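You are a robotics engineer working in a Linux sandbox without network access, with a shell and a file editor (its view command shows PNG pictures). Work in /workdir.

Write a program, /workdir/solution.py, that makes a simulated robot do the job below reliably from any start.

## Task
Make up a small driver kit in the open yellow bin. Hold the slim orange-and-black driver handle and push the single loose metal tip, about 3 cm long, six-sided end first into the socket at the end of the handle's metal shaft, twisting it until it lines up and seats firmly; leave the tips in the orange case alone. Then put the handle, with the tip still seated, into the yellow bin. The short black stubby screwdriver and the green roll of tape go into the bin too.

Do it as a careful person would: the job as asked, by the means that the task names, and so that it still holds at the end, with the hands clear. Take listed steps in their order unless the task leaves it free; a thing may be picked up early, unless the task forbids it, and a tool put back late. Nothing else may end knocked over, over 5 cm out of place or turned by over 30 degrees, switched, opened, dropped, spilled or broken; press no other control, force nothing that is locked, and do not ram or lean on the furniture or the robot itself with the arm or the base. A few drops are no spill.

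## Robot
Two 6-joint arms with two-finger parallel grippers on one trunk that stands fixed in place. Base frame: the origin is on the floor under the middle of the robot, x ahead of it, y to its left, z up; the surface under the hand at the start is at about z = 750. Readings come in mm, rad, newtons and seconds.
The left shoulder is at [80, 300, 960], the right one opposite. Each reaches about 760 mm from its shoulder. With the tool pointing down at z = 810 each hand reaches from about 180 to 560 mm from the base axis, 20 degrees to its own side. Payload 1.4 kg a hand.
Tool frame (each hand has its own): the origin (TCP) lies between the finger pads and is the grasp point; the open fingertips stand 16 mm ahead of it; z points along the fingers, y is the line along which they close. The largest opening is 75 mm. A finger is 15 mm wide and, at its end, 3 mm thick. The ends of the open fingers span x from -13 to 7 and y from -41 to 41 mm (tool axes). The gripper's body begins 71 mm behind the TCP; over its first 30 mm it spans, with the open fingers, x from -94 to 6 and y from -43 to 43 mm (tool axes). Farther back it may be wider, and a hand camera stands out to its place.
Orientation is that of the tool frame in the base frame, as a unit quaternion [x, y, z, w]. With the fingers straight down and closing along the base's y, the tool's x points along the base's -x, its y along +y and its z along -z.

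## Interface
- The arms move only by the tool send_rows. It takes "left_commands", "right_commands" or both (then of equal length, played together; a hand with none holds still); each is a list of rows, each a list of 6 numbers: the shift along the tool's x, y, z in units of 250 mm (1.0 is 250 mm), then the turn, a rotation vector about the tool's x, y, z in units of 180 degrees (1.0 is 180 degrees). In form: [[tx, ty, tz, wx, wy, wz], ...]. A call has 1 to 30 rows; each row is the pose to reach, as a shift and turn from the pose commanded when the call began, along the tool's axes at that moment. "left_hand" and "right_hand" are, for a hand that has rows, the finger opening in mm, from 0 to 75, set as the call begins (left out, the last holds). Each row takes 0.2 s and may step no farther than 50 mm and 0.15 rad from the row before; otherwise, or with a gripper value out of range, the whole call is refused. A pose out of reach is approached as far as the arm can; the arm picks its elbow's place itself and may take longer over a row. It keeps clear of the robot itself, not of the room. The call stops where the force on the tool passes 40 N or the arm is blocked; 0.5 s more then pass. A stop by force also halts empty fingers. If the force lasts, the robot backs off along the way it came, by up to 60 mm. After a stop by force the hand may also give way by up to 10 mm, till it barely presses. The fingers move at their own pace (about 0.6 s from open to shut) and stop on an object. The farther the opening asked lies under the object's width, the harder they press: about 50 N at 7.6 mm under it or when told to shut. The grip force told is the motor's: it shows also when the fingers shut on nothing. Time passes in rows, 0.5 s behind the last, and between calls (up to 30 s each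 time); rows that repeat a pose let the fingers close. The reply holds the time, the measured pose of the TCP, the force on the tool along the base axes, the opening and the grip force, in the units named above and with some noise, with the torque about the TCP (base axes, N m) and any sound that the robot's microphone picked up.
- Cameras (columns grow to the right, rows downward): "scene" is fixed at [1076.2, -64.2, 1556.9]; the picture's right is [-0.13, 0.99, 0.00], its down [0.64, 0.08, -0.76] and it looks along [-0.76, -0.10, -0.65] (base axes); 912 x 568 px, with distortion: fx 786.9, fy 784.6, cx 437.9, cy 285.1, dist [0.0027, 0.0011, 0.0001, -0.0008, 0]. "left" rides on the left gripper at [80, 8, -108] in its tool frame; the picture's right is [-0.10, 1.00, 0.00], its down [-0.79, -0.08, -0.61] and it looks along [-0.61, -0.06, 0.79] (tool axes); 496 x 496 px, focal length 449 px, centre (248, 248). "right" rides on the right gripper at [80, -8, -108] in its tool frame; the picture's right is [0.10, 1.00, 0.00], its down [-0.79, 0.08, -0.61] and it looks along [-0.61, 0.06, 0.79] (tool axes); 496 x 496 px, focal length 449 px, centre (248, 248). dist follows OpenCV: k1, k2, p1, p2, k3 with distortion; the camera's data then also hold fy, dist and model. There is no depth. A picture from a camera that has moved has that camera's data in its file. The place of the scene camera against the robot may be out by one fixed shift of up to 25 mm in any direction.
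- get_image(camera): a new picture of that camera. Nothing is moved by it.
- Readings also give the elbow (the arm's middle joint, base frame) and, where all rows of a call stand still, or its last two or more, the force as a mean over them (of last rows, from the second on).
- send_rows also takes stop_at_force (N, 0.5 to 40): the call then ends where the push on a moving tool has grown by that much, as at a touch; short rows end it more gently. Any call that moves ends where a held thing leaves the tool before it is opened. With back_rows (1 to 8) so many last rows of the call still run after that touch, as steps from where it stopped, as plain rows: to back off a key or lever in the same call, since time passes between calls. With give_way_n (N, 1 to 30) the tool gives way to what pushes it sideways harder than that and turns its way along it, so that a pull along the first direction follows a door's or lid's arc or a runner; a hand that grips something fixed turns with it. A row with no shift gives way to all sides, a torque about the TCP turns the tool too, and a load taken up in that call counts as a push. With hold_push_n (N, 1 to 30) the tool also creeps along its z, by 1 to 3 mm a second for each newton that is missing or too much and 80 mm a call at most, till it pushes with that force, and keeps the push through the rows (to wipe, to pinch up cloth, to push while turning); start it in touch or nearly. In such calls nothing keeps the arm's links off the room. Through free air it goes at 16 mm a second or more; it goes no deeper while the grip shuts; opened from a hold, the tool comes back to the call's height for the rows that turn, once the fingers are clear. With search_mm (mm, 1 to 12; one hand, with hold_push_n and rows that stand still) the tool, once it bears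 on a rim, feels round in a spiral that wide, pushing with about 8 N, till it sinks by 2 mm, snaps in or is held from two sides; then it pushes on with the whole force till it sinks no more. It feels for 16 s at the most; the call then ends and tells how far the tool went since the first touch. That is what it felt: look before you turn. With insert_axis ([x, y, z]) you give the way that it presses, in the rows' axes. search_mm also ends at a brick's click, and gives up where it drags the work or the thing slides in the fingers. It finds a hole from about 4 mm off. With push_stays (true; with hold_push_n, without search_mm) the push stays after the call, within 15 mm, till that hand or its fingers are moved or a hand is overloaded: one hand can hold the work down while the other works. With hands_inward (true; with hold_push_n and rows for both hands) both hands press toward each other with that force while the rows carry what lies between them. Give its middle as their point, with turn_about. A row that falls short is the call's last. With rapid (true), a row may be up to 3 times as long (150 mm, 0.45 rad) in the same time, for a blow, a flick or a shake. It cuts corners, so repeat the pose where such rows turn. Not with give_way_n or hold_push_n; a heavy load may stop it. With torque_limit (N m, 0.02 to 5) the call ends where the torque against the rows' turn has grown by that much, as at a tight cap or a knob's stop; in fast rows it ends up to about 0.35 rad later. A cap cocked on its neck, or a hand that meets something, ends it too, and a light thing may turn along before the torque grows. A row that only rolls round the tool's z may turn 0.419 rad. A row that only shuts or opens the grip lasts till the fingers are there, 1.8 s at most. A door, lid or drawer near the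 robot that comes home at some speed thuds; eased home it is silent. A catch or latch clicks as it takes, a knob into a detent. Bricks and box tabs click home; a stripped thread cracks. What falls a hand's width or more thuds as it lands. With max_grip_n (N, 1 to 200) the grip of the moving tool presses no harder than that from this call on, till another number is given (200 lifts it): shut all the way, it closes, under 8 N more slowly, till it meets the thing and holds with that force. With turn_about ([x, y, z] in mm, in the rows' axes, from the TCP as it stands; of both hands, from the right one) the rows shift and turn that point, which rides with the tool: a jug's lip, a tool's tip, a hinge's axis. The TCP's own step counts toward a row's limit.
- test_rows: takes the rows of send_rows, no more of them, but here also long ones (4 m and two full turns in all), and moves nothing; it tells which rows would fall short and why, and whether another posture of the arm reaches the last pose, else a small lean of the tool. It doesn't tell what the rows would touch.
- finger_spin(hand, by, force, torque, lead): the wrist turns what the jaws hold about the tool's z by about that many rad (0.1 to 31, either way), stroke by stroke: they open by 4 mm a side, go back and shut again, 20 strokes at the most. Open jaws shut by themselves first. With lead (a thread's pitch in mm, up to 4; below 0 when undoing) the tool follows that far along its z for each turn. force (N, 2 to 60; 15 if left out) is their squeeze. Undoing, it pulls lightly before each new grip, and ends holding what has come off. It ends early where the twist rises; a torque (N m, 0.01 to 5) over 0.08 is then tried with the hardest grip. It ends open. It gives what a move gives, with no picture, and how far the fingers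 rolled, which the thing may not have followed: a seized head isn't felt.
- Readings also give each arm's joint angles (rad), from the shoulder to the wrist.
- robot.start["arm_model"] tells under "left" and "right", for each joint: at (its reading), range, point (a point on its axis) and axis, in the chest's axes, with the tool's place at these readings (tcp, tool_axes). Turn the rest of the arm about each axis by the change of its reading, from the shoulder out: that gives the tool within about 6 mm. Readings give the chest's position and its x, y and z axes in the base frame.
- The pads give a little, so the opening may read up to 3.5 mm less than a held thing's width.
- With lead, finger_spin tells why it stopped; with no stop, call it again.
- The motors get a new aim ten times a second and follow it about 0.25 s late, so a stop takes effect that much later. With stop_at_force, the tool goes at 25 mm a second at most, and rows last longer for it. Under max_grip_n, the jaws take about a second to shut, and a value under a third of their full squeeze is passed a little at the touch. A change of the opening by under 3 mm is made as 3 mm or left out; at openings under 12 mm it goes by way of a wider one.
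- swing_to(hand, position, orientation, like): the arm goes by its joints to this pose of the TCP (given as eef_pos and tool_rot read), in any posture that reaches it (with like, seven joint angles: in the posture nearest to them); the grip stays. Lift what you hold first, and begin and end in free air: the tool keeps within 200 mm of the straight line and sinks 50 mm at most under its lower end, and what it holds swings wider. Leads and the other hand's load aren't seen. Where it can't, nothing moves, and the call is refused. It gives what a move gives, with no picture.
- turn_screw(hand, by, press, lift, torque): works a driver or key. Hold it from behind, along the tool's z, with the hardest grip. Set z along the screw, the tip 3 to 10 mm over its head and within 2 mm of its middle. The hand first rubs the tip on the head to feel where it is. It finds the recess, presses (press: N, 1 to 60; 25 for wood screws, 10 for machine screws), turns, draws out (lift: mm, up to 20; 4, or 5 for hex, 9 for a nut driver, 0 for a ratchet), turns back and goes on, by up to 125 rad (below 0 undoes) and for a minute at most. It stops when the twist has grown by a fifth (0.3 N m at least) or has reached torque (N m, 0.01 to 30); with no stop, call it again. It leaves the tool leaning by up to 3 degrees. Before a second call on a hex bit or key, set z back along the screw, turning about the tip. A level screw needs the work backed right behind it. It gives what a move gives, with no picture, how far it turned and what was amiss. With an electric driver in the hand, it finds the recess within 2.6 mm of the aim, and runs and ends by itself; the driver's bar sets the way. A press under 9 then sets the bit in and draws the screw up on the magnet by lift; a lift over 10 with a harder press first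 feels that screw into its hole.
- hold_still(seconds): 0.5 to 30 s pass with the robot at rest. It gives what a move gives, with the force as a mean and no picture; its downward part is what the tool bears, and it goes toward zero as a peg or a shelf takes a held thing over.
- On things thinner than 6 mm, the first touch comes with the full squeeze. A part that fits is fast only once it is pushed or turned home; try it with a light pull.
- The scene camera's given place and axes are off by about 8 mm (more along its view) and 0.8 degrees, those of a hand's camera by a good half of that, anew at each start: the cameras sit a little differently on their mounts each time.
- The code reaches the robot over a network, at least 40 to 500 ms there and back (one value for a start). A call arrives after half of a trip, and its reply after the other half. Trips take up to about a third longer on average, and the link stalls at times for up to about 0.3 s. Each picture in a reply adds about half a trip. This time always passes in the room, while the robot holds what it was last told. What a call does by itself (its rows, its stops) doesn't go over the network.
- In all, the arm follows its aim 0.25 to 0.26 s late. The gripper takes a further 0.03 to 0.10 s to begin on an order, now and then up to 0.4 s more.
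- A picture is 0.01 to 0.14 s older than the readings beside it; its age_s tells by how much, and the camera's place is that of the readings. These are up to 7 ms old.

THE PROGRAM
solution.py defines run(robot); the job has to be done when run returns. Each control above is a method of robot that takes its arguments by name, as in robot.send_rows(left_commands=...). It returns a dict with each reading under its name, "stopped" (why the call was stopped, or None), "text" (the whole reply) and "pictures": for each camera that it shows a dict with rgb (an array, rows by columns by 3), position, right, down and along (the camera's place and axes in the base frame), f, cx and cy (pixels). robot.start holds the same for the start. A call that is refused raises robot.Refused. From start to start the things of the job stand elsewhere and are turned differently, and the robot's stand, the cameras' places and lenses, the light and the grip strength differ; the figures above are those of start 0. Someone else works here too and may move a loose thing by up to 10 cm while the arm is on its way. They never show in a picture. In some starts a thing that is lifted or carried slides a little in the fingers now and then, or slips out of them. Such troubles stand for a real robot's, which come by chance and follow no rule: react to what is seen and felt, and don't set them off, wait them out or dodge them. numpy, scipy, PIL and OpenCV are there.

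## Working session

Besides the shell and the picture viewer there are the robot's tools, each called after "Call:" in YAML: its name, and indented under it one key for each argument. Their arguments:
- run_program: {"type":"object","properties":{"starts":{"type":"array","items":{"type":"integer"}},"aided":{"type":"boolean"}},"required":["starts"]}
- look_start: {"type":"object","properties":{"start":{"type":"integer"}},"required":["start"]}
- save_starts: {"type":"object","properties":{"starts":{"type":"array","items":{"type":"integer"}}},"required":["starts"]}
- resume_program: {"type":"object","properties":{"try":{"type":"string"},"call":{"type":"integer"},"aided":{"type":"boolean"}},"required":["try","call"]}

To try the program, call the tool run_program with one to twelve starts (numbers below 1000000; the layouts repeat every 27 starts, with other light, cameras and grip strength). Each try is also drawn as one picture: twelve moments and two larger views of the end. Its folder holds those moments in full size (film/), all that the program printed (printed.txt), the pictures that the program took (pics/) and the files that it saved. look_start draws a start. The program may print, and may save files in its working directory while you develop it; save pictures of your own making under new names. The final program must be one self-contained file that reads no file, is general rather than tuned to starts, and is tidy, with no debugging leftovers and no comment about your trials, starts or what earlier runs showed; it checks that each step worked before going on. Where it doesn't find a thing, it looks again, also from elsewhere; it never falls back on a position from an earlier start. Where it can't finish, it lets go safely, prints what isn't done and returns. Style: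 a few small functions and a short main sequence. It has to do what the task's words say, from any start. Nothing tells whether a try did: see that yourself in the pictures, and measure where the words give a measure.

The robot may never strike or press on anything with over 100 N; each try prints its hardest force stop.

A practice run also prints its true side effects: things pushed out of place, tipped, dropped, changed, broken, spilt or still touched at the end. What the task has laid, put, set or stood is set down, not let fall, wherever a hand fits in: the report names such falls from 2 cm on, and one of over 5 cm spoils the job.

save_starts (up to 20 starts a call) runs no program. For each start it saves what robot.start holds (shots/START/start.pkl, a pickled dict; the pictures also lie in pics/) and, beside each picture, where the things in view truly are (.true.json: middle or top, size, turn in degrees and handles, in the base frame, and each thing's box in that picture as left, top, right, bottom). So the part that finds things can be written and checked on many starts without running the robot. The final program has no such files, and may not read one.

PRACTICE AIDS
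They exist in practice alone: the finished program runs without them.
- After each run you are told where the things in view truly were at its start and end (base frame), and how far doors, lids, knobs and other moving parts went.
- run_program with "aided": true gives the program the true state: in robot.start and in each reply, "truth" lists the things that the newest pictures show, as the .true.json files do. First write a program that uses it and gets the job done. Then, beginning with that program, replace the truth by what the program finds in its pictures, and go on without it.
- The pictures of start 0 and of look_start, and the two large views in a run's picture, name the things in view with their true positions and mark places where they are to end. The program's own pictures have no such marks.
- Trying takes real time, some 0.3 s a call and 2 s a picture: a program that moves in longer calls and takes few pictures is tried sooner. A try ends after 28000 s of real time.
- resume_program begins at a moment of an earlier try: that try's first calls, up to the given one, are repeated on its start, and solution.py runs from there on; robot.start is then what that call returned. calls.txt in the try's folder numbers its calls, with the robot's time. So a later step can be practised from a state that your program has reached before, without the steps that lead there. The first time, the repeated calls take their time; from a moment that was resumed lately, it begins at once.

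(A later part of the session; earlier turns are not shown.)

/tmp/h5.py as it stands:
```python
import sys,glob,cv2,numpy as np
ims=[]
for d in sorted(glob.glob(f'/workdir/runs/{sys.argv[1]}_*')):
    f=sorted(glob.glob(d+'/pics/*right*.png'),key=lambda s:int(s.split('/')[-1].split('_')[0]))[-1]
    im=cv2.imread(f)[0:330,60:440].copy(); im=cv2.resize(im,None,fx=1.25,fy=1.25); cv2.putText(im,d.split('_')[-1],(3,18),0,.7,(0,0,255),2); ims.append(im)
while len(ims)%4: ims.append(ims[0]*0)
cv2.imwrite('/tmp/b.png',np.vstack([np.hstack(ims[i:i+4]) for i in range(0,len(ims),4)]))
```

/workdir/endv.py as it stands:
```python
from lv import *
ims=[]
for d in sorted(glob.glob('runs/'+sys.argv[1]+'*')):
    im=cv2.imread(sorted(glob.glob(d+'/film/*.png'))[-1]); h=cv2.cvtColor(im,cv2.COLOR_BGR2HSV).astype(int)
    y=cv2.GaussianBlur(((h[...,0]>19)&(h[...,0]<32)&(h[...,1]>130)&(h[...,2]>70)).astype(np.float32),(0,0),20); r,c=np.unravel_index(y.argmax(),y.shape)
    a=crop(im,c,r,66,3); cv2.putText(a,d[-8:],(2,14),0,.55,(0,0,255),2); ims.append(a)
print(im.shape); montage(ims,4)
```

View /tmp/a.png

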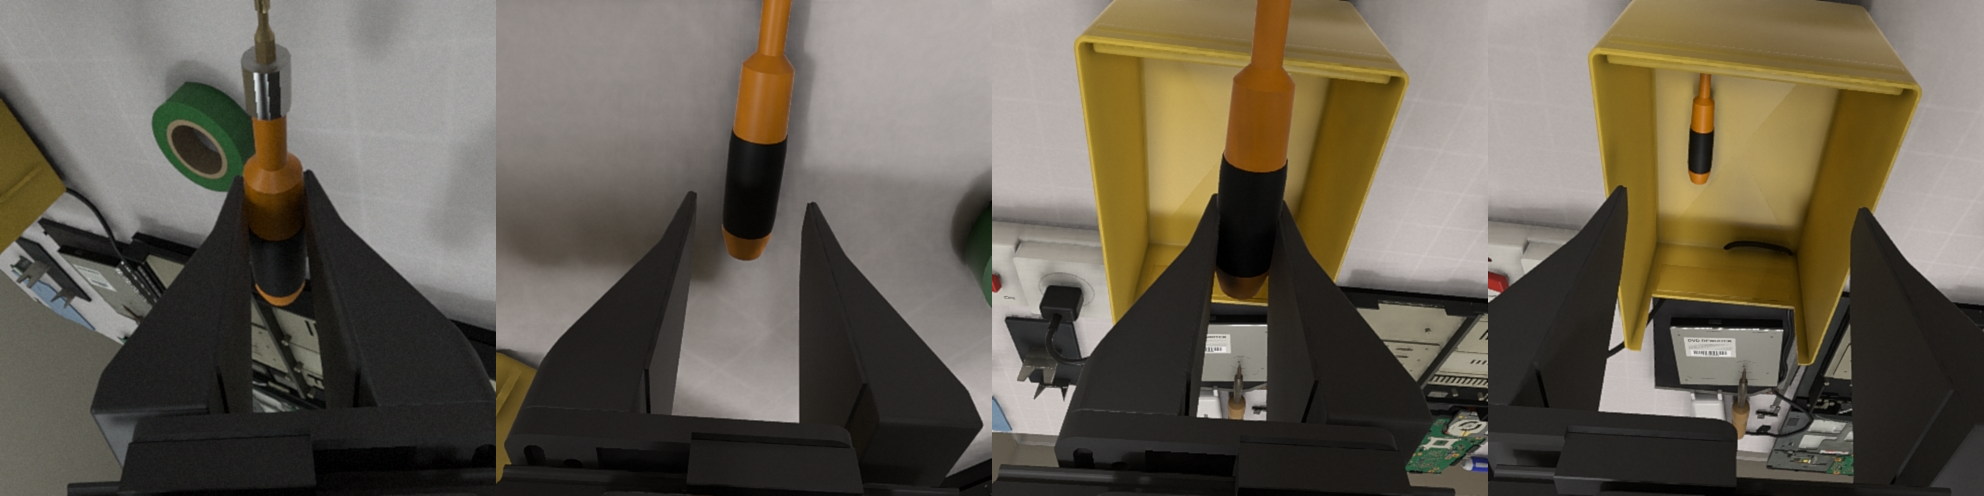

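Call:
run_program:
  starts: [147,148,149,150,151,152,153,154,155,156,319,158]

```text
start 147: the program ran to its end; ended at 520 s after 304 calls; force stops 0; side effects: none; picture: runs/074_start147/film.png
truly, at the start (base frame, mm): bit handle middle [420.0, 100.0, 759.0], turned -90.0 degrees; parts bin middle [457.0, -328.0, 816.0], turned 91.0 degrees; insulating tape middle [374.0, -55.0, 759.0], turned -93.0 degrees; stubby screwdriver middle [472.0, 374.0, 766.0], turned -163.0 degrees; tweezers leg middle [552.0, 253.0, 754.0], turned to -0.0 degrees (shut 0.0, open 6.0); tweezers middle [558.0, 256.0, 754.0], turned 90.0 degrees; T10 star bit middle [380.0, -115.0, 752.0], turned -90.0 degrees; steel parts dish middle [630.0, 300.0, 759.0], turned 86.0 degrees; small plastic cup middle [600.0, 480.0, 772.0], turned 90.0 degrees; foam swab middle [618.0, 534.0, 753.0], turned 1.0 degrees; soldering iron plug middle [615.0, -470.0, 807.0], turned 90.0 degrees; modem card middle [778.0, 265.0, 754.0], turned 78.0 degrees; bench socket switch middle [615.0, -549.0, 789.0], turned to -14.0 degrees (shut -14.0, open 14.0); laptop speaker middle [783.0, 224.0, 756.0], turned 105.0 degrees; multimeter middle [662.0, 600.0, 770.0], turned 90.0 degrees; multimeter dial middle [669.0, 600.0, 783.0], turned to 0.0 degrees (shut 0.0, open 120.0)
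truly, at the end (base frame, mm): bit handle middle [445.0, -338.0, 763.0], turned -92.0 degrees; parts bin middle [460.0, -319.0, 812.0], turned 91.0 degrees; insulating tape middle [531.0, -320.0, 763.0], turned -58.0 degrees; stubby screwdriver middle [442.0, -279.0, 770.0], turned 179.0 degrees; soldering iron plug middle [615.0, -470.0, 807.0], turned 90.0 degrees; small plastic cup middle [600.0, 480.0, 772.0], turned 90.0 degrees; tweezers leg middle [552.0, 253.0, 754.0], turned to -0.0 degrees (shut 0.0, open 6.0); bench socket switch middle [615.0, -549.0, 789.0], turned to -14.0 degrees (shut -14.0, open 14.0); foam swab middle [618.0, 534.0, 753.0], turned 1.0 degrees; tweezers middle [558.0, 256.0, 754.0], turned 90.0 degrees; steel parts dish middle [630.0, 300.0, 759.0], turned 86.0 degrees; multimeter dial middle [669.0, 600.0, 783.0], turned to 0.0 degrees (shut 0.0, open 120.0); multimeter middle [662.0, 600.0, 770.0], turned 90.0 degrees
truly, parts that move: tweezers leg turns from 0 (shut) to 6 (open) degrees: -0 at the start, -0 to -0 on the way, -0 at the end; bench socket switch turns from -14 (shut) to 14 (open) degrees: -14 at the start, -14 to -14 on the way, -14 at the end; multimeter dial turns from 0 (shut) to 120 (open) degrees: 0 at the start, 0 to 0 on the way, 0 at the end; disc drive tray slides from 0 (shut) to 95 (open) mm: 0 at the start, 0 to 0 on the way, 0 at the end; disc drive eject button slides from 0 (shut) to 2 (open) mm: -0 at the start, -0 to -0 on the way, -0 at the end; bit case lid turns from 0 (shut) to 180 (open) degrees: 180 at the start, 180 to 180 on the way, 180 at the end

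start 148: the program ran to its end; ended at 587 s after 339 calls; force stops 0; side effects: none; picture: runs/074_start148/film.png
truly, at the start (base frame, mm): bit handle middle [420.0, 50.0, 759.0], turned -90.0 degrees; parts bin middle [457.0, -371.0, 818.0], turned 89.0 degrees; insulating tape middle [307.0, 83.0, 759.0], turned -69.0 degrees; stubby screwdriver middle [407.0, 186.0, 766.0], turned 56.0 degrees; T10 star bit middle [380.0, -165.0, 752.0], turned -90.0 degrees; tweezers leg middle [552.0, 203.0, 754.0], turned to -0.0 degrees (shut 0.0, open 6.0); tweezers middle [558.0, 206.0, 754.0], turned 90.0 degrees; steel parts dish middle [630.0, 250.0, 759.0], turned 86.0 degrees; disc drive eject button middle [679.0, -378.0, 765.0], slid to -0.0 (shut 0.0, open 2.0); soldering iron plug middle [615.0, -520.0, 807.0], turned 90.0 degrees; soldering iron cord middle [731.0, -327.0, 780.0]; disc drive tray middle [733.0, -354.0, 764.0], slid to 0.0 (shut 0.0, open 95.0); disc drive middle [744.0, -357.0, 765.0], turned 97.0 degrees; bench socket switch middle [615.0, -599.0, 789.0], turned to -14.0 degrees (shut -14.0, open 14.0); palm rest middle [752.0, -361.0, 756.0], turned 90.0 degrees; multimeter middle [662.0, 550.0, 770.0], turned 90.0 degrees
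truly, at the end (base frame, mm): bit handle middle [433.0, -399.0, 765.0], turned -92.0 degrees; parts bin middle [460.0, -372.0, 816.0], turned 89.0 degrees; insulating tape middle [525.0, -346.0, 768.0], turned -39.0 degrees; stubby screwdriver middle [447.0, -354.0, 774.0], turned -178.0 degrees; small plastic cup middle [600.0, 430.0, 772.0], turned 90.0 degrees; soldering iron plug middle [615.0, -520.0, 807.0], turned 90.0 degrees; foam swab middle [618.0, 484.0, 753.0], turned 1.0 degrees; bench socket switch middle [615.0, -599.0, 789.0], turned to -14.0 degrees (shut -14.0, open 14.0); lid middle [600.0, 720.0, 873.0], turned 90.0 degrees; multimeter dial middle [669.0, 550.0, 783.0], turned to 0.0 degrees (shut 0.0, open 120.0); multimeter middle [662.0, 550.0, 770.0], turned 90.0 degrees; alcohol bottle middle [600.0, 720.0, 813.0], turned 90.0 degrees; disc drive eject button middle [679.0, -378.0, 765.0], slid to -0.0 (shut 0.0, open 2.0)
truly, parts that move: tweezers leg turns from 0 (shut) to 6 (open) degrees: -0 at the start, -0 to -0 on the way, -0 at the end; disc drive eject button slides from 0 (shut) to 2 (open) mm: -0 at the start, -0 to -0 on the way, -0 at the end; disc drive tray slides from 0 (shut) to 95 (open) mm: 0 at the start, 0 to 0 on the way, 0 at the end; bench socket switch turns from -14 (shut) to 14 (open) degrees: -14 at the start, -14 to -14 on the way, -14 at the end; multimeter dial turns from 0 (shut) to 120 (open) degrees: 0 at the start, 0 to 0 on the way, 0 at the end; bit case lid turns from 0 (shut) to 180 (open) degrees: 180 at the start, 180 to 180 on the way, 180 at the end

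start 149: the program ran to its end; ended at 877 s after 421 calls; force stops 0; side effects: none; picture: runs/074_start149/film.png
truly, at the start (base frame, mm): bit handle middle [420.0, 100.0, 759.0], turned -90.0 degrees; parts bin middle [457.0, -328.0, 816.0], turned 91.0 degrees; insulating tape middle [315.0, 127.0, 759.0], turned 105.0 degrees; stubby screwdriver middle [445.0, 323.0, 766.0], turned -142.0 degrees; tweezers leg middle [552.0, 253.0, 754.0], turned to -0.0 degrees (shut 0.0, open 6.0); tweezers middle [558.0, 256.0, 754.0], turned 90.0 degrees; T10 star bit middle [380.0, -115.0, 752.0], turned -90.0 degrees; steel parts dish middle [630.0, 300.0, 759.0], turned 86.0 degrees; small plastic cup middle [600.0, 480.0, 772.0], turned 90.0 degrees; soldering iron plug middle [615.0, -470.0, 807.0], turned 90.0 degrees; modem card middle [778.0, 265.0, 754.0], turned 78.0 degrees; soldering iron cord middle [731.0, -277.0, 778.0]; bit case lid middle [815.0, 247.0, 753.0], turned to 180.0 degrees (shut 0.0, open 180.0)
truly, at the end (base frame, mm): bit handle middle [433.0, -358.0, 763.0], turned -88.0 degrees; parts bin middle [457.0, -327.0, 813.0], turned 91.0 degrees; insulating tape middle [524.0, -300.0, 764.0], turned 136.0 degrees; stubby screwdriver middle [439.0, -300.0, 770.0], turned 178.0 degrees; soldering iron plug middle [615.0, -470.0, 807.0], turned 90.0 degrees; small plastic cup middle [600.0, 480.0, 772.0], turned 90.0 degrees; bench socket switch middle [615.0, -549.0, 789.0], turned to -14.0 degrees (shut -14.0, open 14.0); tweezers leg middle [552.0, 253.0, 754.0], turned to -0.0 degrees (shut 0.0, open 6.0); tweezers middle [558.0, 256.0, 754.0], turned 90.0 degrees; steel parts dish middle [630.0, 300.0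, 759.0], turned 86.0 degrees
truly, parts that move: tweezers leg turns from 0 (shut) to 6 (open) degrees: -0 at the start, -0 to -0 on the way, -0 at the end; bit case lid turns from 0 (shut) to 180 (open) degrees: 180 at the start, 180 to 180 on the way, 180 at the end; bench socket switch turns from -14 (shut) to 14 (open) degrees: -14 at the start, -14 to -14 on the way, -14 at the end; disc drive eject button slides from 0 (shut) to 2 (open) mm: -0 at the start, -0 to -0 on the way, -0 at the end; disc drive tray slides from 0 (shut) to 95 (open) mm: 0 at the start, 0 to 0 on the way, 0 at the end; multimeter dial turns from 0 (shut) to 120 (open) degrees: 0 at the start, 0 to 0 on the way, 0 at the end
Setback: the tip did not enter the socket.

start 150: the program ran to its end; ended at 578 s after 299 calls; force stops 0; side effects: none; picture: runs/074_start150/film.png
truly, at the start (base frame, mm): bit handle middle [420.0, 100.0, 759.0], turned -90.0 degrees; parts bin middle [457.0, -328.0, 816.0], turned 91.0 degrees; insulating tape middle [300.0, -19.0, 759.0], turned -126.0 degrees; stubby screwdriver middle [388.0, 178.0, 766.0], turned -121.0 degrees; tweezers leg middle [552.0, 253.0, 754.0], turned to -0.0 degrees (shut 0.0, open 6.0); tweezers middle [558.0, 256.0, 754.0], turned 90.0 degrees; T10 star bit middle [380.0, -115.0, 752.0], turned -90.0 degrees; steel parts dish middle [630.0, 300.0, 759.0], turned 86.0 degrees; small plastic cup middle [600.0, 480.0, 772.0], turned 90.0 degrees; foam swab middle [618.0, 534.0, 753.0], turned 1.0 degrees; soldering iron plug middle [615.0, -470.0, 807.0], turned 90.0 degrees; modem card middle [778.0, 265.0, 754.0], turned 78.0 degrees; bench socket switch middle [615.0, -549.0, 789.0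], turned to -14.0 degrees (shut -14.0, open 14.0); laptop speaker middle [783.0, 224.0, 756.0], turned 105.0 degrees; multimeter middle [662.0, 600.0, 770.0], turned 90.0 degrees; multimeter dial middle [669.0, 600.0, 783.0], turned to 0.0 degrees (shut 0.0, open 120.0)
truly, at the end (base frame, mm): bit handle middle [438.0, -350.0, 763.0], turned -90.0 degrees; parts bin middle [458.0, -324.0, 812.0], turned 92.0 degrees; insulating tape middle [535.0, -341.0, 763.0], turned -102.0 degrees; stubby screwdriver middle [443.0, -295.0, 770.0], turned 177.0 degrees; soldering iron plug middle [615.0, -470.0, 807.0], turned 90.0 degrees; small plastic cup middle [600.0, 480.0, 772.0], turned 90.0 degrees; foam swab middle [618.0, 534.0, 753.0], turned 1.0 degrees; tweezers leg middle [552.0, 253.0, 754.0], turned to -0.0 degrees (shut 0.0, open 6.0); bench socket switch middle [615.0, -549.0, 789.0], turned to -14.0 degrees (shut -14.0, open 14.0); tweezers middle [558.0, 256.0, 754.0], turned 90.0 degrees; steel parts dish middle [630.0, 300.0, 759.0], turned 86.0 degrees; multimeter dial middle [669.0, 600.0, 783.0], turned to 0.0 degrees (shut 0.0, open 120.0); multimeter middle [662.0, 600.0, 770.0], turned 90.0 degrees
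truly, parts that move: tweezers leg turns from 0 (shut) to 6 (open) degrees: -0 at the start, -0 to -0 on the way, -0 at the end; bench socket switch turns from -14 (shut) to 14 (open) degrees: -14 at the start, -14 to -14 on the way, -14 at the end; multimeter dial turns from 0 (shut) to 120 (open) degrees: 0 at the start, 0 to 0 on the way, 0 at the end; disc drive tray slides from 0 (shut) to 95 (open) mm: 0 at the start, 0 to 0 on the way, 0 at the end; disc drive eject button slides from 0 (shut) to 2 (open) mm: -0 at the start, -0 to -0 on the way, -0 at the end; bit case lid turns from 0 (shut) to 180 (open) degrees: 180 at the start, 180 to 180 on the way, 180 at the end

start 151: the program ran to its end; ended at 499 s after 285 calls; force stops 0; side effects: none; picture: runs/074_start151/film.png
truly, at the start (base frame, mm): bit handle middle [470.0, 200.0, 759.0], turned -90.0 degrees; parts bin middle [507.0, -228.0, 816.0], turned 91.0 degrees; insulating tape middle [425.0, 101.0, 759.0], turned -153.0 degrees; stubby screwdriver middle [508.0, 360.0, 766.0], turned 90.0 degrees; tweezers leg middle [602.0, 353.0, 754.0], turned to -0.0 degrees (shut 0.0, open 6.0); tweezers middle [608.0, 356.0, 754.0], turned 90.0 degrees; steel parts dish middle [680.0, 400.0, 759.0], turned 86.0 degrees; T10 star bit middle [430.0, -15.0, 752.0], turned -90.0 degrees
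truly, at the end (base frame, mm): bit handle middle [487.0, -267.0, 763.0], turned -89.0 degrees; parts bin middle [509.0, -232.0, 812.0], turned 91.0 degrees; insulating tape middle [575.0, -216.0, 763.0], turned -157.0 degrees; stubby screwdriver middle [487.0, -216.0, 770.0], turned -175.0 degrees; tweezers leg middle [602.0, 353.0, 754.0], turned to -0.0 degrees (shut 0.0, open 6.0); tweezers middle [608.0, 356.0, 754.0], turned 90.0 degrees; bench socket switch middle [665.0, -449.0, 789.0], turned to -14.0 degrees (shut -14.0, open 14.0); steel parts dish middle [680.0, 400.0, 759.0], turned 86.0 degrees
truly, parts that move: tweezers leg turns from 0 (shut) to 6 (open) degrees: -0 at the start, -0 to -0 on the way, -0 at the end; disc drive eject button slides from 0 (shut) to 2 (open) mm: -0 at the start, -0 to -0 on the way, -0 at the end; disc drive tray slides from 0 (shut) to 95 (open) mm: 0 at the start, 0 to 0 on the way, 0 at the end; bit case lid turns from 0 (shut) to 180 (open) degrees: 180 at the start, 180 to 180 on the way, 180 at the end; bench socket switch turns from -14 (shut) to 14 (open) degrees: -14 at the start, -14 to -14 on the way, -14 at the end

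start 152: the program ran to its end; ended at 608 s after 369 calls; force stops 0; side effects: none; picture: runs/074_start152/film.png
truly, at the start (base frame, mm): bit handle middle [520.0, 100.0, 759.0], turned -90.0 degrees; parts bin middle [557.0, -328.0, 816.0], turned 91.0 degrees; insulating tape middle [583.0, -10.0, 759.0], turned -38.0 degrees; stubby screwdriver middle [470.0, 211.0, 766.0], turned -92.0 degrees; T10 star bit middle [480.0, -115.0, 752.0], turned -90.0 degrees; tweezers leg middle [652.0, 253.0, 754.0], turned to -0.0 degrees (shut 0.0, open 6.0); tweezers middle [658.0, 256.0, 754.0], turned 90.0 degrees; steel parts dish middle [730.0, 300.0, 759.0], turned 86.0 degrees; soldering iron plug middle [715.0, -470.0, 807.0], turned 90.0 degrees; bench socket switch middle [715.0, -549.0, 789.0], turned to -14.0 degrees (shut -14.0, open 14.0); soldering iron cord middle [831.0, -277.0, 778.0]
truly, at the end (base frame, mm): bit handle middle [551.0, -362.0, 763.0], turned -86.0 degrees; parts bin middle [558.0, -329.0, 812.0], turned 91.0 degrees; insulating tape middle [624.0, -310.0, 763.0], turned -13.0 degrees; stubby screwdriver middle [546.0, -301.0, 770.0], turned 180.0 degrees; T10 star bit middle [497.0, -365.0, 763.0], turned -87.0 degrees; soldering iron plug middle [715.0, -470.0, 807.0], turned 90.0 degrees
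truly, parts that move: tweezers leg turns from 0 (shut) to 6 (open) degrees: -0 at the start, -0 to -0 on the way, -0 at the end; bench socket switch turns from -14 (shut) to 14 (open) degrees: -14 at the start, -14 to -14 on the way, -14 at the end; disc drive tray slides from 0 (shut) to 95 (open) mm: 0 at the start, 0 to 0 on the way, 0 at the end; disc drive eject button slides from 0 (shut) to 2 (open) mm: -0 at the start, -0 to -0 on the way, -0 at the end; bit case lid turns from 0 (shut) to 180 (open) degrees: 180 at the start, 180 to 180 on the way, 180 at the end
Setback: a part is hidden from the camera.

start 153: the program ran to its end; ended at 520 s after 285 calls; force stops 0; side effects: none; picture: runs/074_start153/film.png
truly, at the start (base frame, mm): bit handle middle [420.0, 100.0, 759.0], turned -90.0 degrees; parts bin middle [457.0, -328.0, 816.0], turned 91.0 degrees; insulating tape middle [444.0, -79.0, 759.0], turned -41.0 degrees; stubby screwdriver middle [347.0, 231.0, 766.0], turned -25.0 degrees; tweezers leg middle [552.0, 253.0, 754.0], turned to -0.0 degrees (shut 0.0, open 6.0); tweezers middle [558.0, 256.0, 754.0], turned 90.0 degrees; T10 star bit middle [380.0, -115.0, 752.0], turned -90.0 degrees; steel parts dish middle [630.0, 300.0, 759.0], turned 86.0 degrees; soldering iron plug middle [615.0, -470.0, 807.0], turned 90.0 degrees; modem card middle [778.0, 265.0, 754.0], turned 78.0 degrees; bench socket switch middle [615.0, -549.0, 789.0], turned to -14.0 degrees (shut -14.0, open 14.0); laptop speaker middle [783.0, 224.0, 756.0], turned 105.0 degrees; soldering iron cord middle [731.0, -277.0, 778.0]; bit case lid middle [815.0, 247.0, 753.0], turned to 180.0 degrees (shut 0.0, open 180.0); disc drive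 tray middle [733.0, -304.0, 764.0], slid to 0.0 (shut 0.0, open 95.0); latch block middle [825.0, 279.0, 757.0], turned 110.0 degrees
truly, at the end (base frame, mm): bit handle middle [431.0, -354.0, 763.0], turned -90.0 degrees; parts bin middle [458.0, -328.0, 812.0], turned 90.0 degrees; insulating tape middle [537.0, -345.0, 763.0], turned -44.0 degrees; stubby screwdriver middle [443.0, -299.0, 770.0], turned -175.0 degrees; T10 star bit middle [377.0, -354.0, 763.0], turned -90.0 degrees; soldering iron plug middle [615.0, -470.0, 807.0], turned 90.0 degrees; bench socket switch middle [615.0, -549.0, 789.0], turned to -14.0 degrees (shut -14.0, open 14.0); tweezers leg middle [552.0, 253.0, 754.0], turned to -0.0 degrees (shut 0.0, open 6.0); tweezers middle [558.0, 256.0, 754.0], turned 90.0 degrees; disc drive eject button middle [679.0, -328.0, 765.0], slid to -0.0 (shut 0.0, open 2.0)
truly, parts that move: tweezers leg turns from 0 (shut) to 6 (open) degrees: -0 at the start, -0 to -0 on the way, -0 at the end; bench socket switch turns from -14 (shut) to 14 (open) degrees: -14 at the start, -14 to -14 on the way, -14 at the end; bit case lid turns from 0 (shut) to 180 (open) degrees: 180 at the start, 180 to 180 on the way, 180 at the end; disc drive tray slides from 0 (shut) to 95 (open) mm: 0 at the start, 0 to 0 on the way, 0 at the end; disc drive eject button slides from 0 (shut) to 2 (open) mm: -0 at the start, -0 to -0 on the way, -0 at the end

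start 154: the program ran to its end; ended at 764 s after 428 calls; force stops 0; side effects: none; picture: runs/074_start154/film.png
truly, at the start (base frame, mm): bit handle middle [470.0, 150.0, 759.0], turned -90.0 degrees; parts bin middle [507.0, -278.0, 816.0], turned 91.0 degrees; insulating tape middle [483.0, 5.0, 759.0], turned 94.0 degrees; stubby screwdriver middle [452.0, 414.0, 766.0], turned -173.0 degrees; tweezers leg middle [602.0, 303.0, 754.0], turned to -0.0 degrees (shut 0.0, open 6.0); tweezers middle [608.0, 306.0, 754.0], turned 90.0 degrees; T10 star bit middle [430.0, -65.0, 752.0], turned -90.0 degrees; steel parts dish middle [680.0, 350.0, 759.0], turned 86.0 degrees; small plastic cup middle [650.0, 530.0, 772.0], turned 90.0 degrees; foam swab middle [668.0, 584.0, 753.0], turned 1.0 degrees; modem card middle [828.0, 315.0, 754.0], turned 78.0 degrees
truly, at the end (base frame, mm): bit handle middle [486.0, -300.0, 763.0], turned -89.0 degrees; parts bin middle [509.0, -274.0, 813.0], turned 92.0 degrees; insulating tape middle [586.0, -287.0, 763.0], turned 6.0 degrees; stubby screwdriver middle [487.0, -252.0, 770.0], turned -174.0 degrees; tweezers leg middle [602.0, 303.0, 754.0], turned to -0.0 degrees (shut 0.0, open 6.0); tweezers middle [608.0, 306.0, 754.0], turned 90.0 degrees; bench socket switch middle [665.0, -499.0, 789.0], turned to -14.0 degrees (shut -14.0, open 14.0); small plastic cup middle [650.0, 530.0, 772.0], turned 90.0 degrees; foam swab middle [668.0, 584.0, 753.0], turned 1.0 degrees; steel parts dish middle [680.0, 350.0, 759.0], turned 86.0 degrees
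truly, parts that move: tweezers leg turns from 0 (shut) to 6 (open) degrees: -0 at the start, -0 to -0 on the way, -0 at the end; disc drive tray slides from 0 (shut) to 95 (open) mm: 0 at the start, 0 to 0 on the way, 0 at the end; disc drive eject button slides from 0 (shut) to 2 (open) mm: -0 at the start, -0 to -0 on the way, -0 at the end; bench socket switch turns from -14 (shut) to 14 (open) degrees: -14 at the start, -14 to -14 on the way, -14 at the end; bit case lid turns from 0 (shut) to 180 (open) degrees: 180 at the start, 180 to 180 on the way, 180 at the end; multimeter dial turns from 0 (shut) to 120 (open) degrees: 0 at the start, 0 to 0 on the way, 0 at the end
Setback: a move was cut short: stopped in row 6 (left hand): the held thing left the tool; the commanded pose is now the measured one.

start 155: the program ran to its end; ended at 632 s after 347 calls; force stops 0; side effects: none; picture: runs/074_start155/film.png
truly, at the start (base frame, mm): bit handle middle [470.0, 200.0, 759.0], turned -90.0 degrees; parts bin middle [507.0, -228.0, 816.0], turned 91.0 degrees; insulating tape middle [464.0, 109.0, 759.0], turned 46.0 degrees; stubby screwdriver middle [382.0, 382.0, 766.0], turned 150.0 degrees; tweezers leg middle [602.0, 353.0, 754.0], turned to -0.0 degrees (shut 0.0, open 6.0); tweezers middle [608.0, 356.0, 754.0], turned 90.0 degrees; steel parts dish middle [680.0, 400.0, 759.0], turned 86.0 degrees; T10 star bit middle [430.0, -15.0, 752.0], turned -90.0 degrees; soldering iron plug middle [665.0, -370.0, 807.0], turned 90.0 degrees; bench socket switch middle [665.0, -449.0, 789.0], turned to -14.0 degrees (shut -14.0, open 14.0)
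truly, at the end (base frame, mm): bit handle middle [488.0, -251.0, 763.0], turned -90.0 degrees; parts bin middle [509.0, -225.0, 812.0], turned 91.0 degrees; insulating tape middle [584.0, -196.0, 767.0], turned 76.0 degrees; stubby screwdriver middle [487.0, -203.0, 770.0], turned 180.0 degrees; soldering iron plug middle [665.0, -370.0, 807.0], turned 90.0 degrees; bench socket switch middle [665.0, -449.0, 789.0], turned to -14.0 degrees (shut -14.0, open 14.0)
truly, parts that move: tweezers leg turns from 0 (shut) to 6 (open) degrees: -0 at the start, -0 to -0 on the way, -0 at the end; bench socket switch turns from -14 (shut) to 14 (open) degrees: -14 at the start, -14 to -14 on the way, -14 at the end; disc drive eject button slides from 0 (shut) to 2 (open) mm: -0 at the start, -0 to -0 on the way, -0 at the end; bit case lid turns from 0 (shut) to 180 (open) degrees: 180 at the start, 180 to 180 on the way, 180 at the end; disc drive tray slides from 0 (shut) to 95 (open) mm: 0 at the start, 0 to 0 on the way, 0 at the end

start 156: the program ran to its end; ended at 611 s after 320 calls; force stops 0; side effects: none; picture: runs/074_start156/film.png
truly, at the start (base frame, mm): bit handle middle [470.0, 200.0, 759.0], turned -90.0 degrees; parts bin middle [507.0, -228.0, 816.0], turned 91.0 degrees; insulating tape middle [439.0, 119.0, 759.0], turned -22.0 degrees; stubby screwdriver middle [427.0, 321.0, 766.0], turned 39.0 degrees; tweezers leg middle [602.0, 353.0, 754.0], turned to -0.0 degrees (shut 0.0, open 6.0); tweezers middle [608.0, 356.0, 754.0], turned 90.0 degrees; steel parts dish middle [680.0, 400.0, 759.0], turned 86.0 degrees; T10 star bit middle [430.0, -15.0, 752.0], turned -90.0 degrees; small plastic cup middle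 [650.0, 580.0, 772.0], turned 90.0 degrees; foam swab middle [668.0, 634.0, 753.0], turned 1.0 degrees; disc drive eject button middle [729.0, -228.0, 765.0], slid to -0.0 (shut 0.0, open 2.0)
truly, at the end (base frame, mm): bit handle middle [487.0, -260.0, 763.0], turned -89.0 degrees; parts bin middle [508.0, -228.0, 813.0], turned 91.0 degrees; insulating tape middle [582.0, -216.0, 767.0], turned -52.0 degrees; stubby screwdriver middle [487.0, -207.0, 771.0], turned 180.0 degrees; tweezers leg middle [602.0, 353.0, 754.0], turned to -0.0 degrees (shut 0.0, open 6.0); tweezers middle [608.0, 356.0, 754.0], turned 90.0 degrees; small plastic cup middle [650.0, 580.0, 772.0], turned 90.0 degrees; steel parts dish middle [680.0, 400.0, 759.0], turned 86.0 degrees
truly, parts that move: tweezers leg turns from 0 (shut) to 6 (open) degrees: -0 at the start, -0 to -0 on the way, -0 at the end; disc drive eject button slides from 0 (shut) to 2 (open) mm: -0 at the start, -0 to -0 on the way, -0 at the end; disc drive tray slides from 0 (shut) to 95 (open) mm: 0 at the start, 0 to 0 on the way, 0 at the end; bench socket switch turns from -14 (shut) to 14 (open) degrees: -14 at the start, -14 to -14 on the way, -14 at the end; bit case lid turns from 0 (shut) to 180 (open) degrees: 180 at the start, 180 to 180 on the way, 180 at the end; multimeter dial turns from 0 (shut) to 120 (open) degrees: 0 at the start, 0 to 0 on the way, 0 at the end

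start 319: the program ran to its end; ended at 842 s after 476 calls; force stops 0; side effects: none; picture: runs/074_start319/film.png
truly, at the start (base frame, mm): bit handle middle [226.0, 297.0, 759.0], turned -45.0 degrees; parts bin middle [555.0, 21.0, 816.0], turned 136.0 degrees; insulating tape middle [366.0, 272.0, 759.0], turned 56.0 degrees; stubby screwdriver middle [73.0, 477.0, 766.0], turned -57.0 degrees; laptop bottom shell middle [529.0, 434.0, 775.0], turned 135.0 degrees; T10 star bit middle [350.0, 117.0, 752.0], turned -45.0 degrees; laptop display middle [550.0, 435.0, 758.0], turned 135.0 degrees; tweezers middle [214.0, 505.0, 754.0], turned 135.0 degrees; tweezers leg middle [211.0, 498.0, 754.0], turned to -0.0 degrees (shut 0.0, open 6.0); soldering iron cord middle [713.0, 251.0, 778.0]; white aerial wire middle [670.0, 473.0, 762.0]; display hinge rail middle [711.0, 336.0, 754.0], turned -138.0 degrees; steel parts dish middle [233.0, 587.0, 759.0], turned 131.0 degrees; disc drive tray middle [733.0, 233.0, 764.0], slid to 0.0 (shut 0.0, open 95.0); laptop speaker middle [396.0, 641.0, 756.0], turned 150.0 degrees; grey aerial wire middle [698.0, 491.0, 769.0]
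truly, at the end (base frame, mm): parts bin middle [559.0, 20.0, 812.0], turned 136.0 degrees; insulating tape middle [605.0, 62.0, 782.0], turned 119.0 degrees; tweezers middle [214.0, 505.0, 754.0], turned 135.0 degrees; tweezers leg middle [211.0, 498.0, 754.0], turned to -0.0 degrees (shut 0.0, open 6.0); steel parts dish middle [233.0, 587.0, 759.0], turned 131.0 degrees; laptop bottom shell middle [529.0, 434.0, 775.0], turned 135.0 degrees; laptop speaker middle [396.0, 641.0, 756.0], turned 150.0 degrees; laptop display middle [550.0, 435.0, 758.0], turned 135.0 degrees; bit case lid middle [401.0, 680.0, 753.0], turned to 180.0 degrees (shut 0.0, open 180.0); fan rotor middle [571.0, 622.0, 765.0], turned to 0.0 degrees (shut 0.0, open 360.0); white aerial wire middle [670.0, 473.0, 762.0]; grey aerial wire middle [698.0, 491.0, 769.0]
truly, parts that move: tweezers leg turns from 0 (shut) to 6 (open) degrees: -0 at the start, -0 to -0 on the way, -0 at the end; disc drive tray slides from 0 (shut) to 95 (open) mm: 0 at the start, 0 to 0 on the way, 0 at the end; bit case lid turns from 0 (shut) to 180 (open) degrees: 180 at the start, 180 to 180 on the way, 180 at the end; fan rotor turns from 0 (shut) to 360 (open) degrees: 0 at the start, 0 to 0 on the way, 0 at the end; disc drive eject button slides from 0 (shut) to 2 (open) mm: -0 at the start, -0 to -0 on the way, -0 at the end; bench socket switch turns from -14 (shut) to 14 (open) degrees: -14 at the start, -14 to -14 on the way, -14 at the end
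Setback: a part is hidden from the camera.
Setback: a move was cut short: out of reach.

start 158: the program ran to its end; ended at 555 s after 329 calls; force stops 0; side effects: none; picture: runs/074_start158/film.png
truly, at the start (base frame, mm): bit handle middle [420.0, 100.0, 759.0], turned -90.0 degrees; parts bin middle [457.0, -328.0, 816.0], turned 91.0 degrees; insulating tape middle [429.0, -37.0, 759.0], turned -92.0 degrees; stubby screwdriver middle [370.0, 324.0, 766.0], turned -53.0 degrees; tweezers leg middle [552.0, 253.0, 754.0], turned to -0.0 degrees (shut 0.0, open 6.0); tweezers middle [558.0, 256.0, 754.0], turned 90.0 degrees; T10 star bit middle [380.0, -115.0, 752.0], turned -90.0 degrees; steel parts dish middle [630.0, 300.0, 759.0], turned 86.0 degrees; small plastic cup middle [600.0, 480.0, 772.0], turned 90.0 degrees; soldering iron plug middle [615.0, -470.0, 807.0], turned 90.0 degrees; modem card middle [778.0, 265.0, 754.0], turned 78.0 degrees; bench socket switch middle [615.0, -549.0, 789.0], turned to -14.0 degrees (shut -14.0, open 14.0); laptop speaker middle [783.0, 224.0, 756.0], turned 105.0 degrees; soldering iron cord middle [731.0, -277.0, 778.0]; bit case lid middle [815.0, 247.0, 753.0], turned to 180.0 degrees (shut 0.0, open 180.0); disc drive tray middle [733.0, -304.0, 764.0], slid to 0.0 (shut 0.0, open 95.0)
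truly, at the end (base frame, mm): bit handle middle [436.0, -351.0, 763.0], turned -91.0 degrees; parts bin middle [458.0, -325.0, 812.0], turned 91.0 degrees; insulating tape middle [535.0, -343.0, 763.0], turned -37.0 degrees; stubby screwdriver middle [443.0, -301.0, 770.0], turned 176.0 degrees; soldering iron plug middle [615.0, -470.0, 807.0], turned 90.0 degrees; bench socket switch middle [615.0, -549.0, 789.0], turned to -14.0 degrees (shut -14.0, open 14.0); tweezers leg middle [552.0, 253.0, 754.0], turned to -0.0 degrees (shut 0.0, open 6.0); tweezers middle [558.0, 256.0, 754.0], turned 90.0 degrees; steel parts dish middle [630.0, 300.0, 759.0], turned 86.0 degrees; disc drive eject button middle [679.0, -328.0, 765.0], slid to -0.0 (shut 0.0, open 2.0)
truly, parts that move: tweezers leg turns from 0 (shut) to 6 (open) degrees: -0 at the start, -0 to -0 on the way, -0 at the end; bench socket switch turns from -14 (shut) to 14 (open) degrees: -14 at the start, -14 to -14 on the way, -14 at the end; bit case lid turns from 0 (shut) to 180 (open) degrees: 180 at the start, 180 to 180 on the way, 180 at the end; disc drive tray slides from 0 (shut) to 95 (open) mm: 0 at the start, 0 to 0 on the way, 0 at the end; disc drive eject button slides from 0 (shut) to 2 (open) mm: -0 at the start, -0 to -0 on the way, -0 at the end
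Setback: the socket is not to be seen.
```

```bash
cd /workdir; python /tmp/h5.py 074; python endv.py 074; cmp solution.py runs/074_start158/solution.py && cmp solution.py runs/073_start134/solution.py && echo same
```

```text
(400, 640, 3)
same
```

View /tmp/b.png

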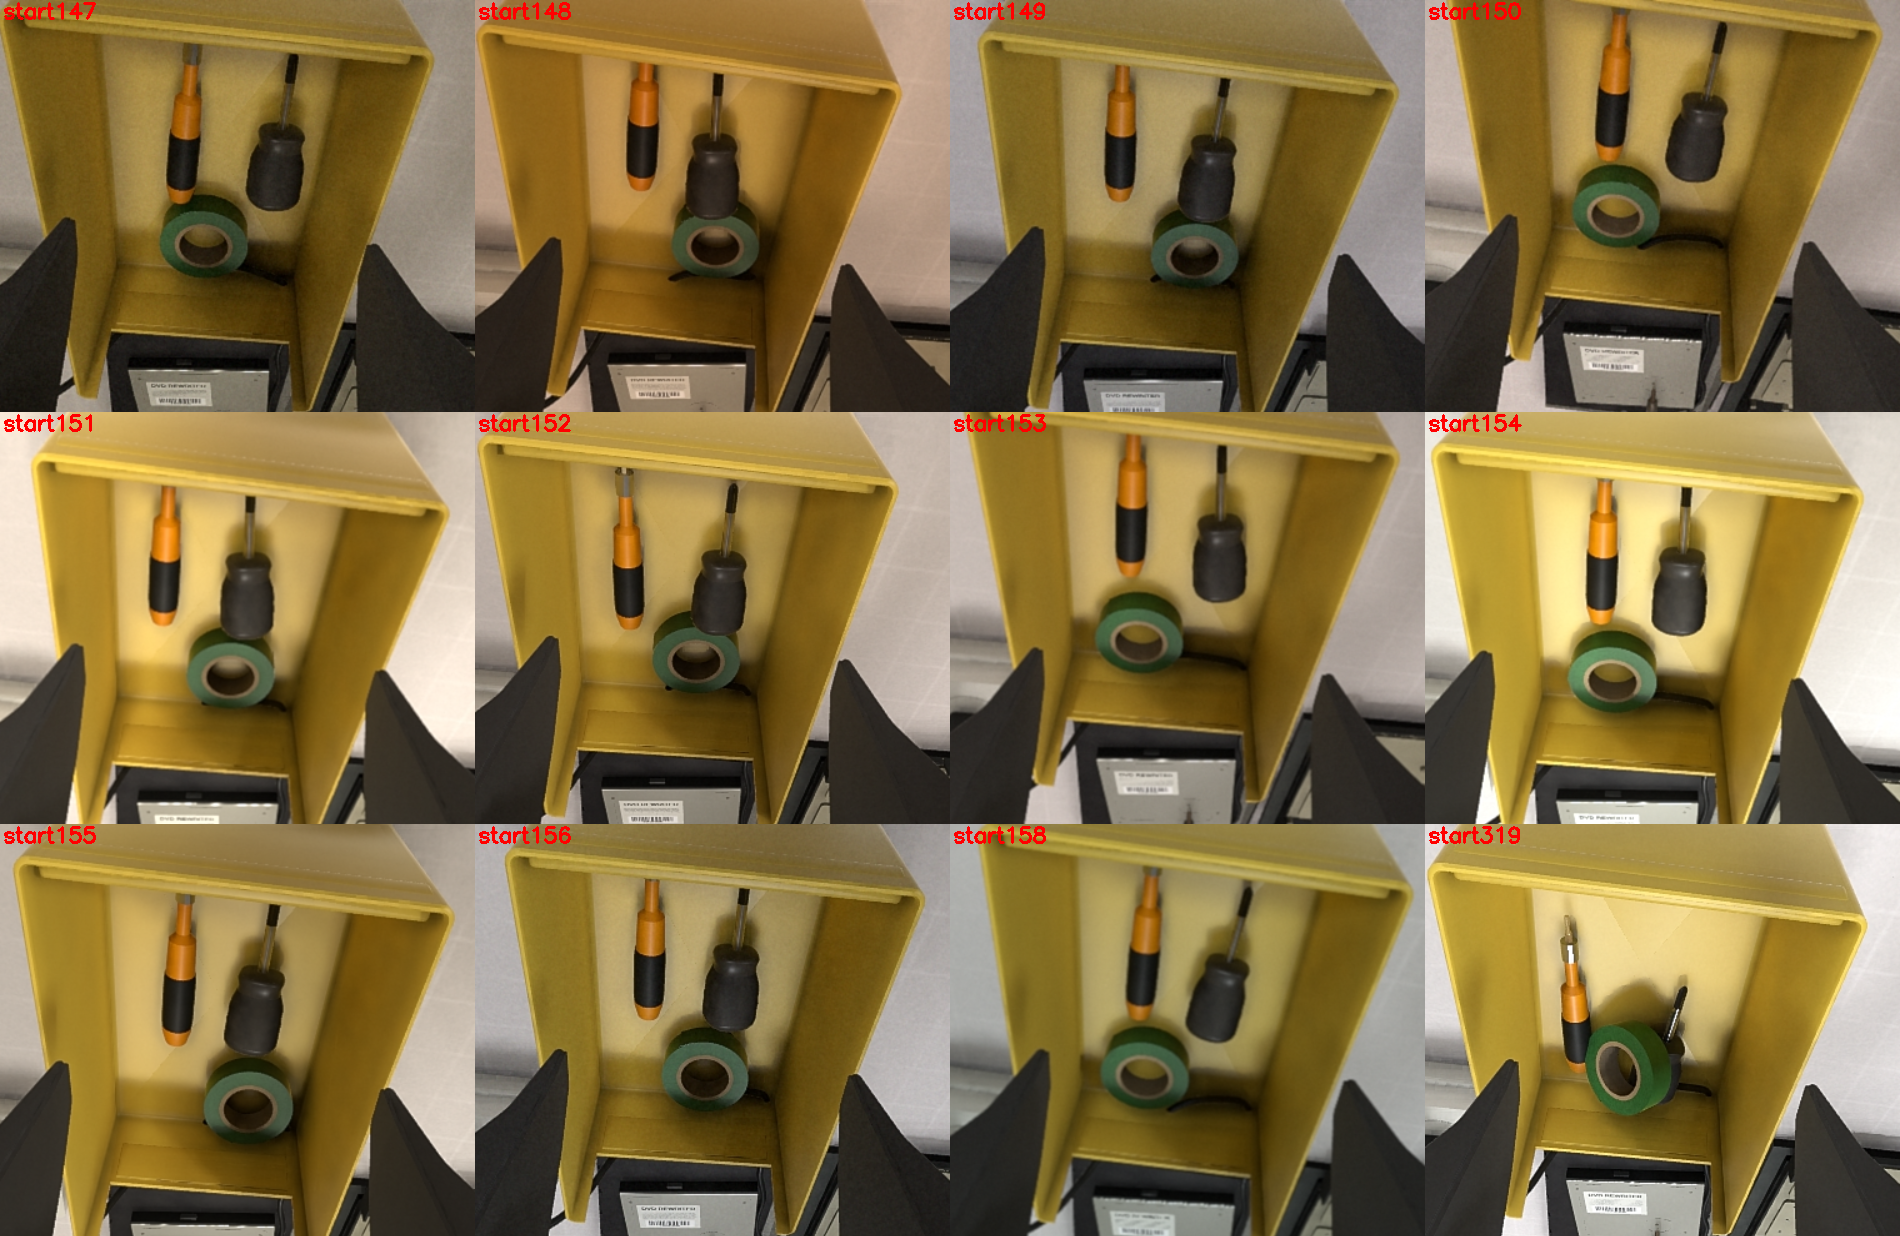

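View /tmp/a.png

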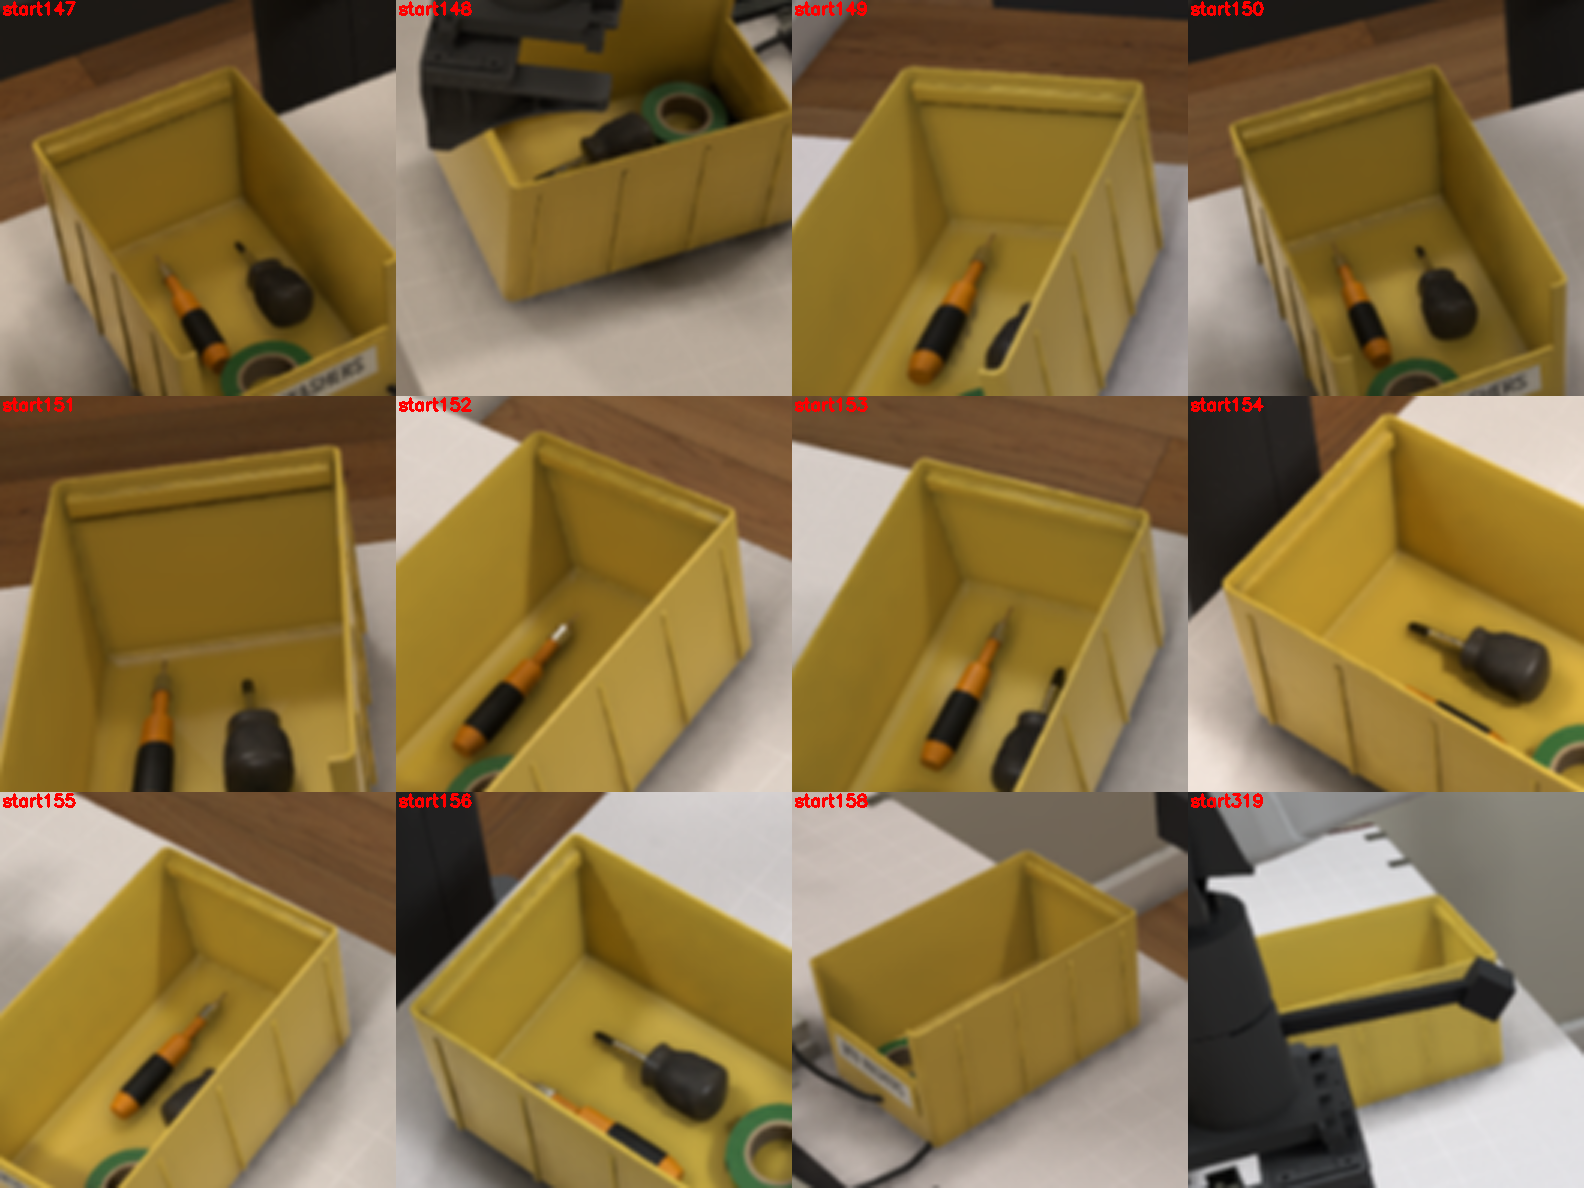

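```bash
cd /workdir; cat > /tmp/h6.py <<'E'
import glob,cv2,numpy as np
rows=[]
for s in (148,154,156,158):
    fs=sorted(glob.glob(f'/workdir/runs/074_start{s}/pics/*.png'),key=lambda f:int(f.split('/')[-1].split('_')[0]))
    n=[int(f.split('/')[-1].split('_')[0]) for f in fs]
    k=max(i for i in range(1,len(fs)) if 'left' in fs[i] and 'right' in fs[i-1] and n[i]==n[i-1]+1)
    j=next(i for i in range(k+1,len(fs)) if 'left' in fs[i])
    rest=[f for f in fs[j:] if 'scene' not in f][:6]
    ims=[cv2.resize(cv2.imread(f),(310,310)) for f in rest]
    for im,f in zip(ims,rest): cv2.putText(im,f'{s} '+f.split('/')[-1][:-4],(3,300),0,.55,(0,0,255),2)
    rows.append(np.hstack(ims))
cv2.imwrite('/tmp/a.png',np.vstack(rows))
E
python /tmp/h6.py
```

```text
(no output)
```

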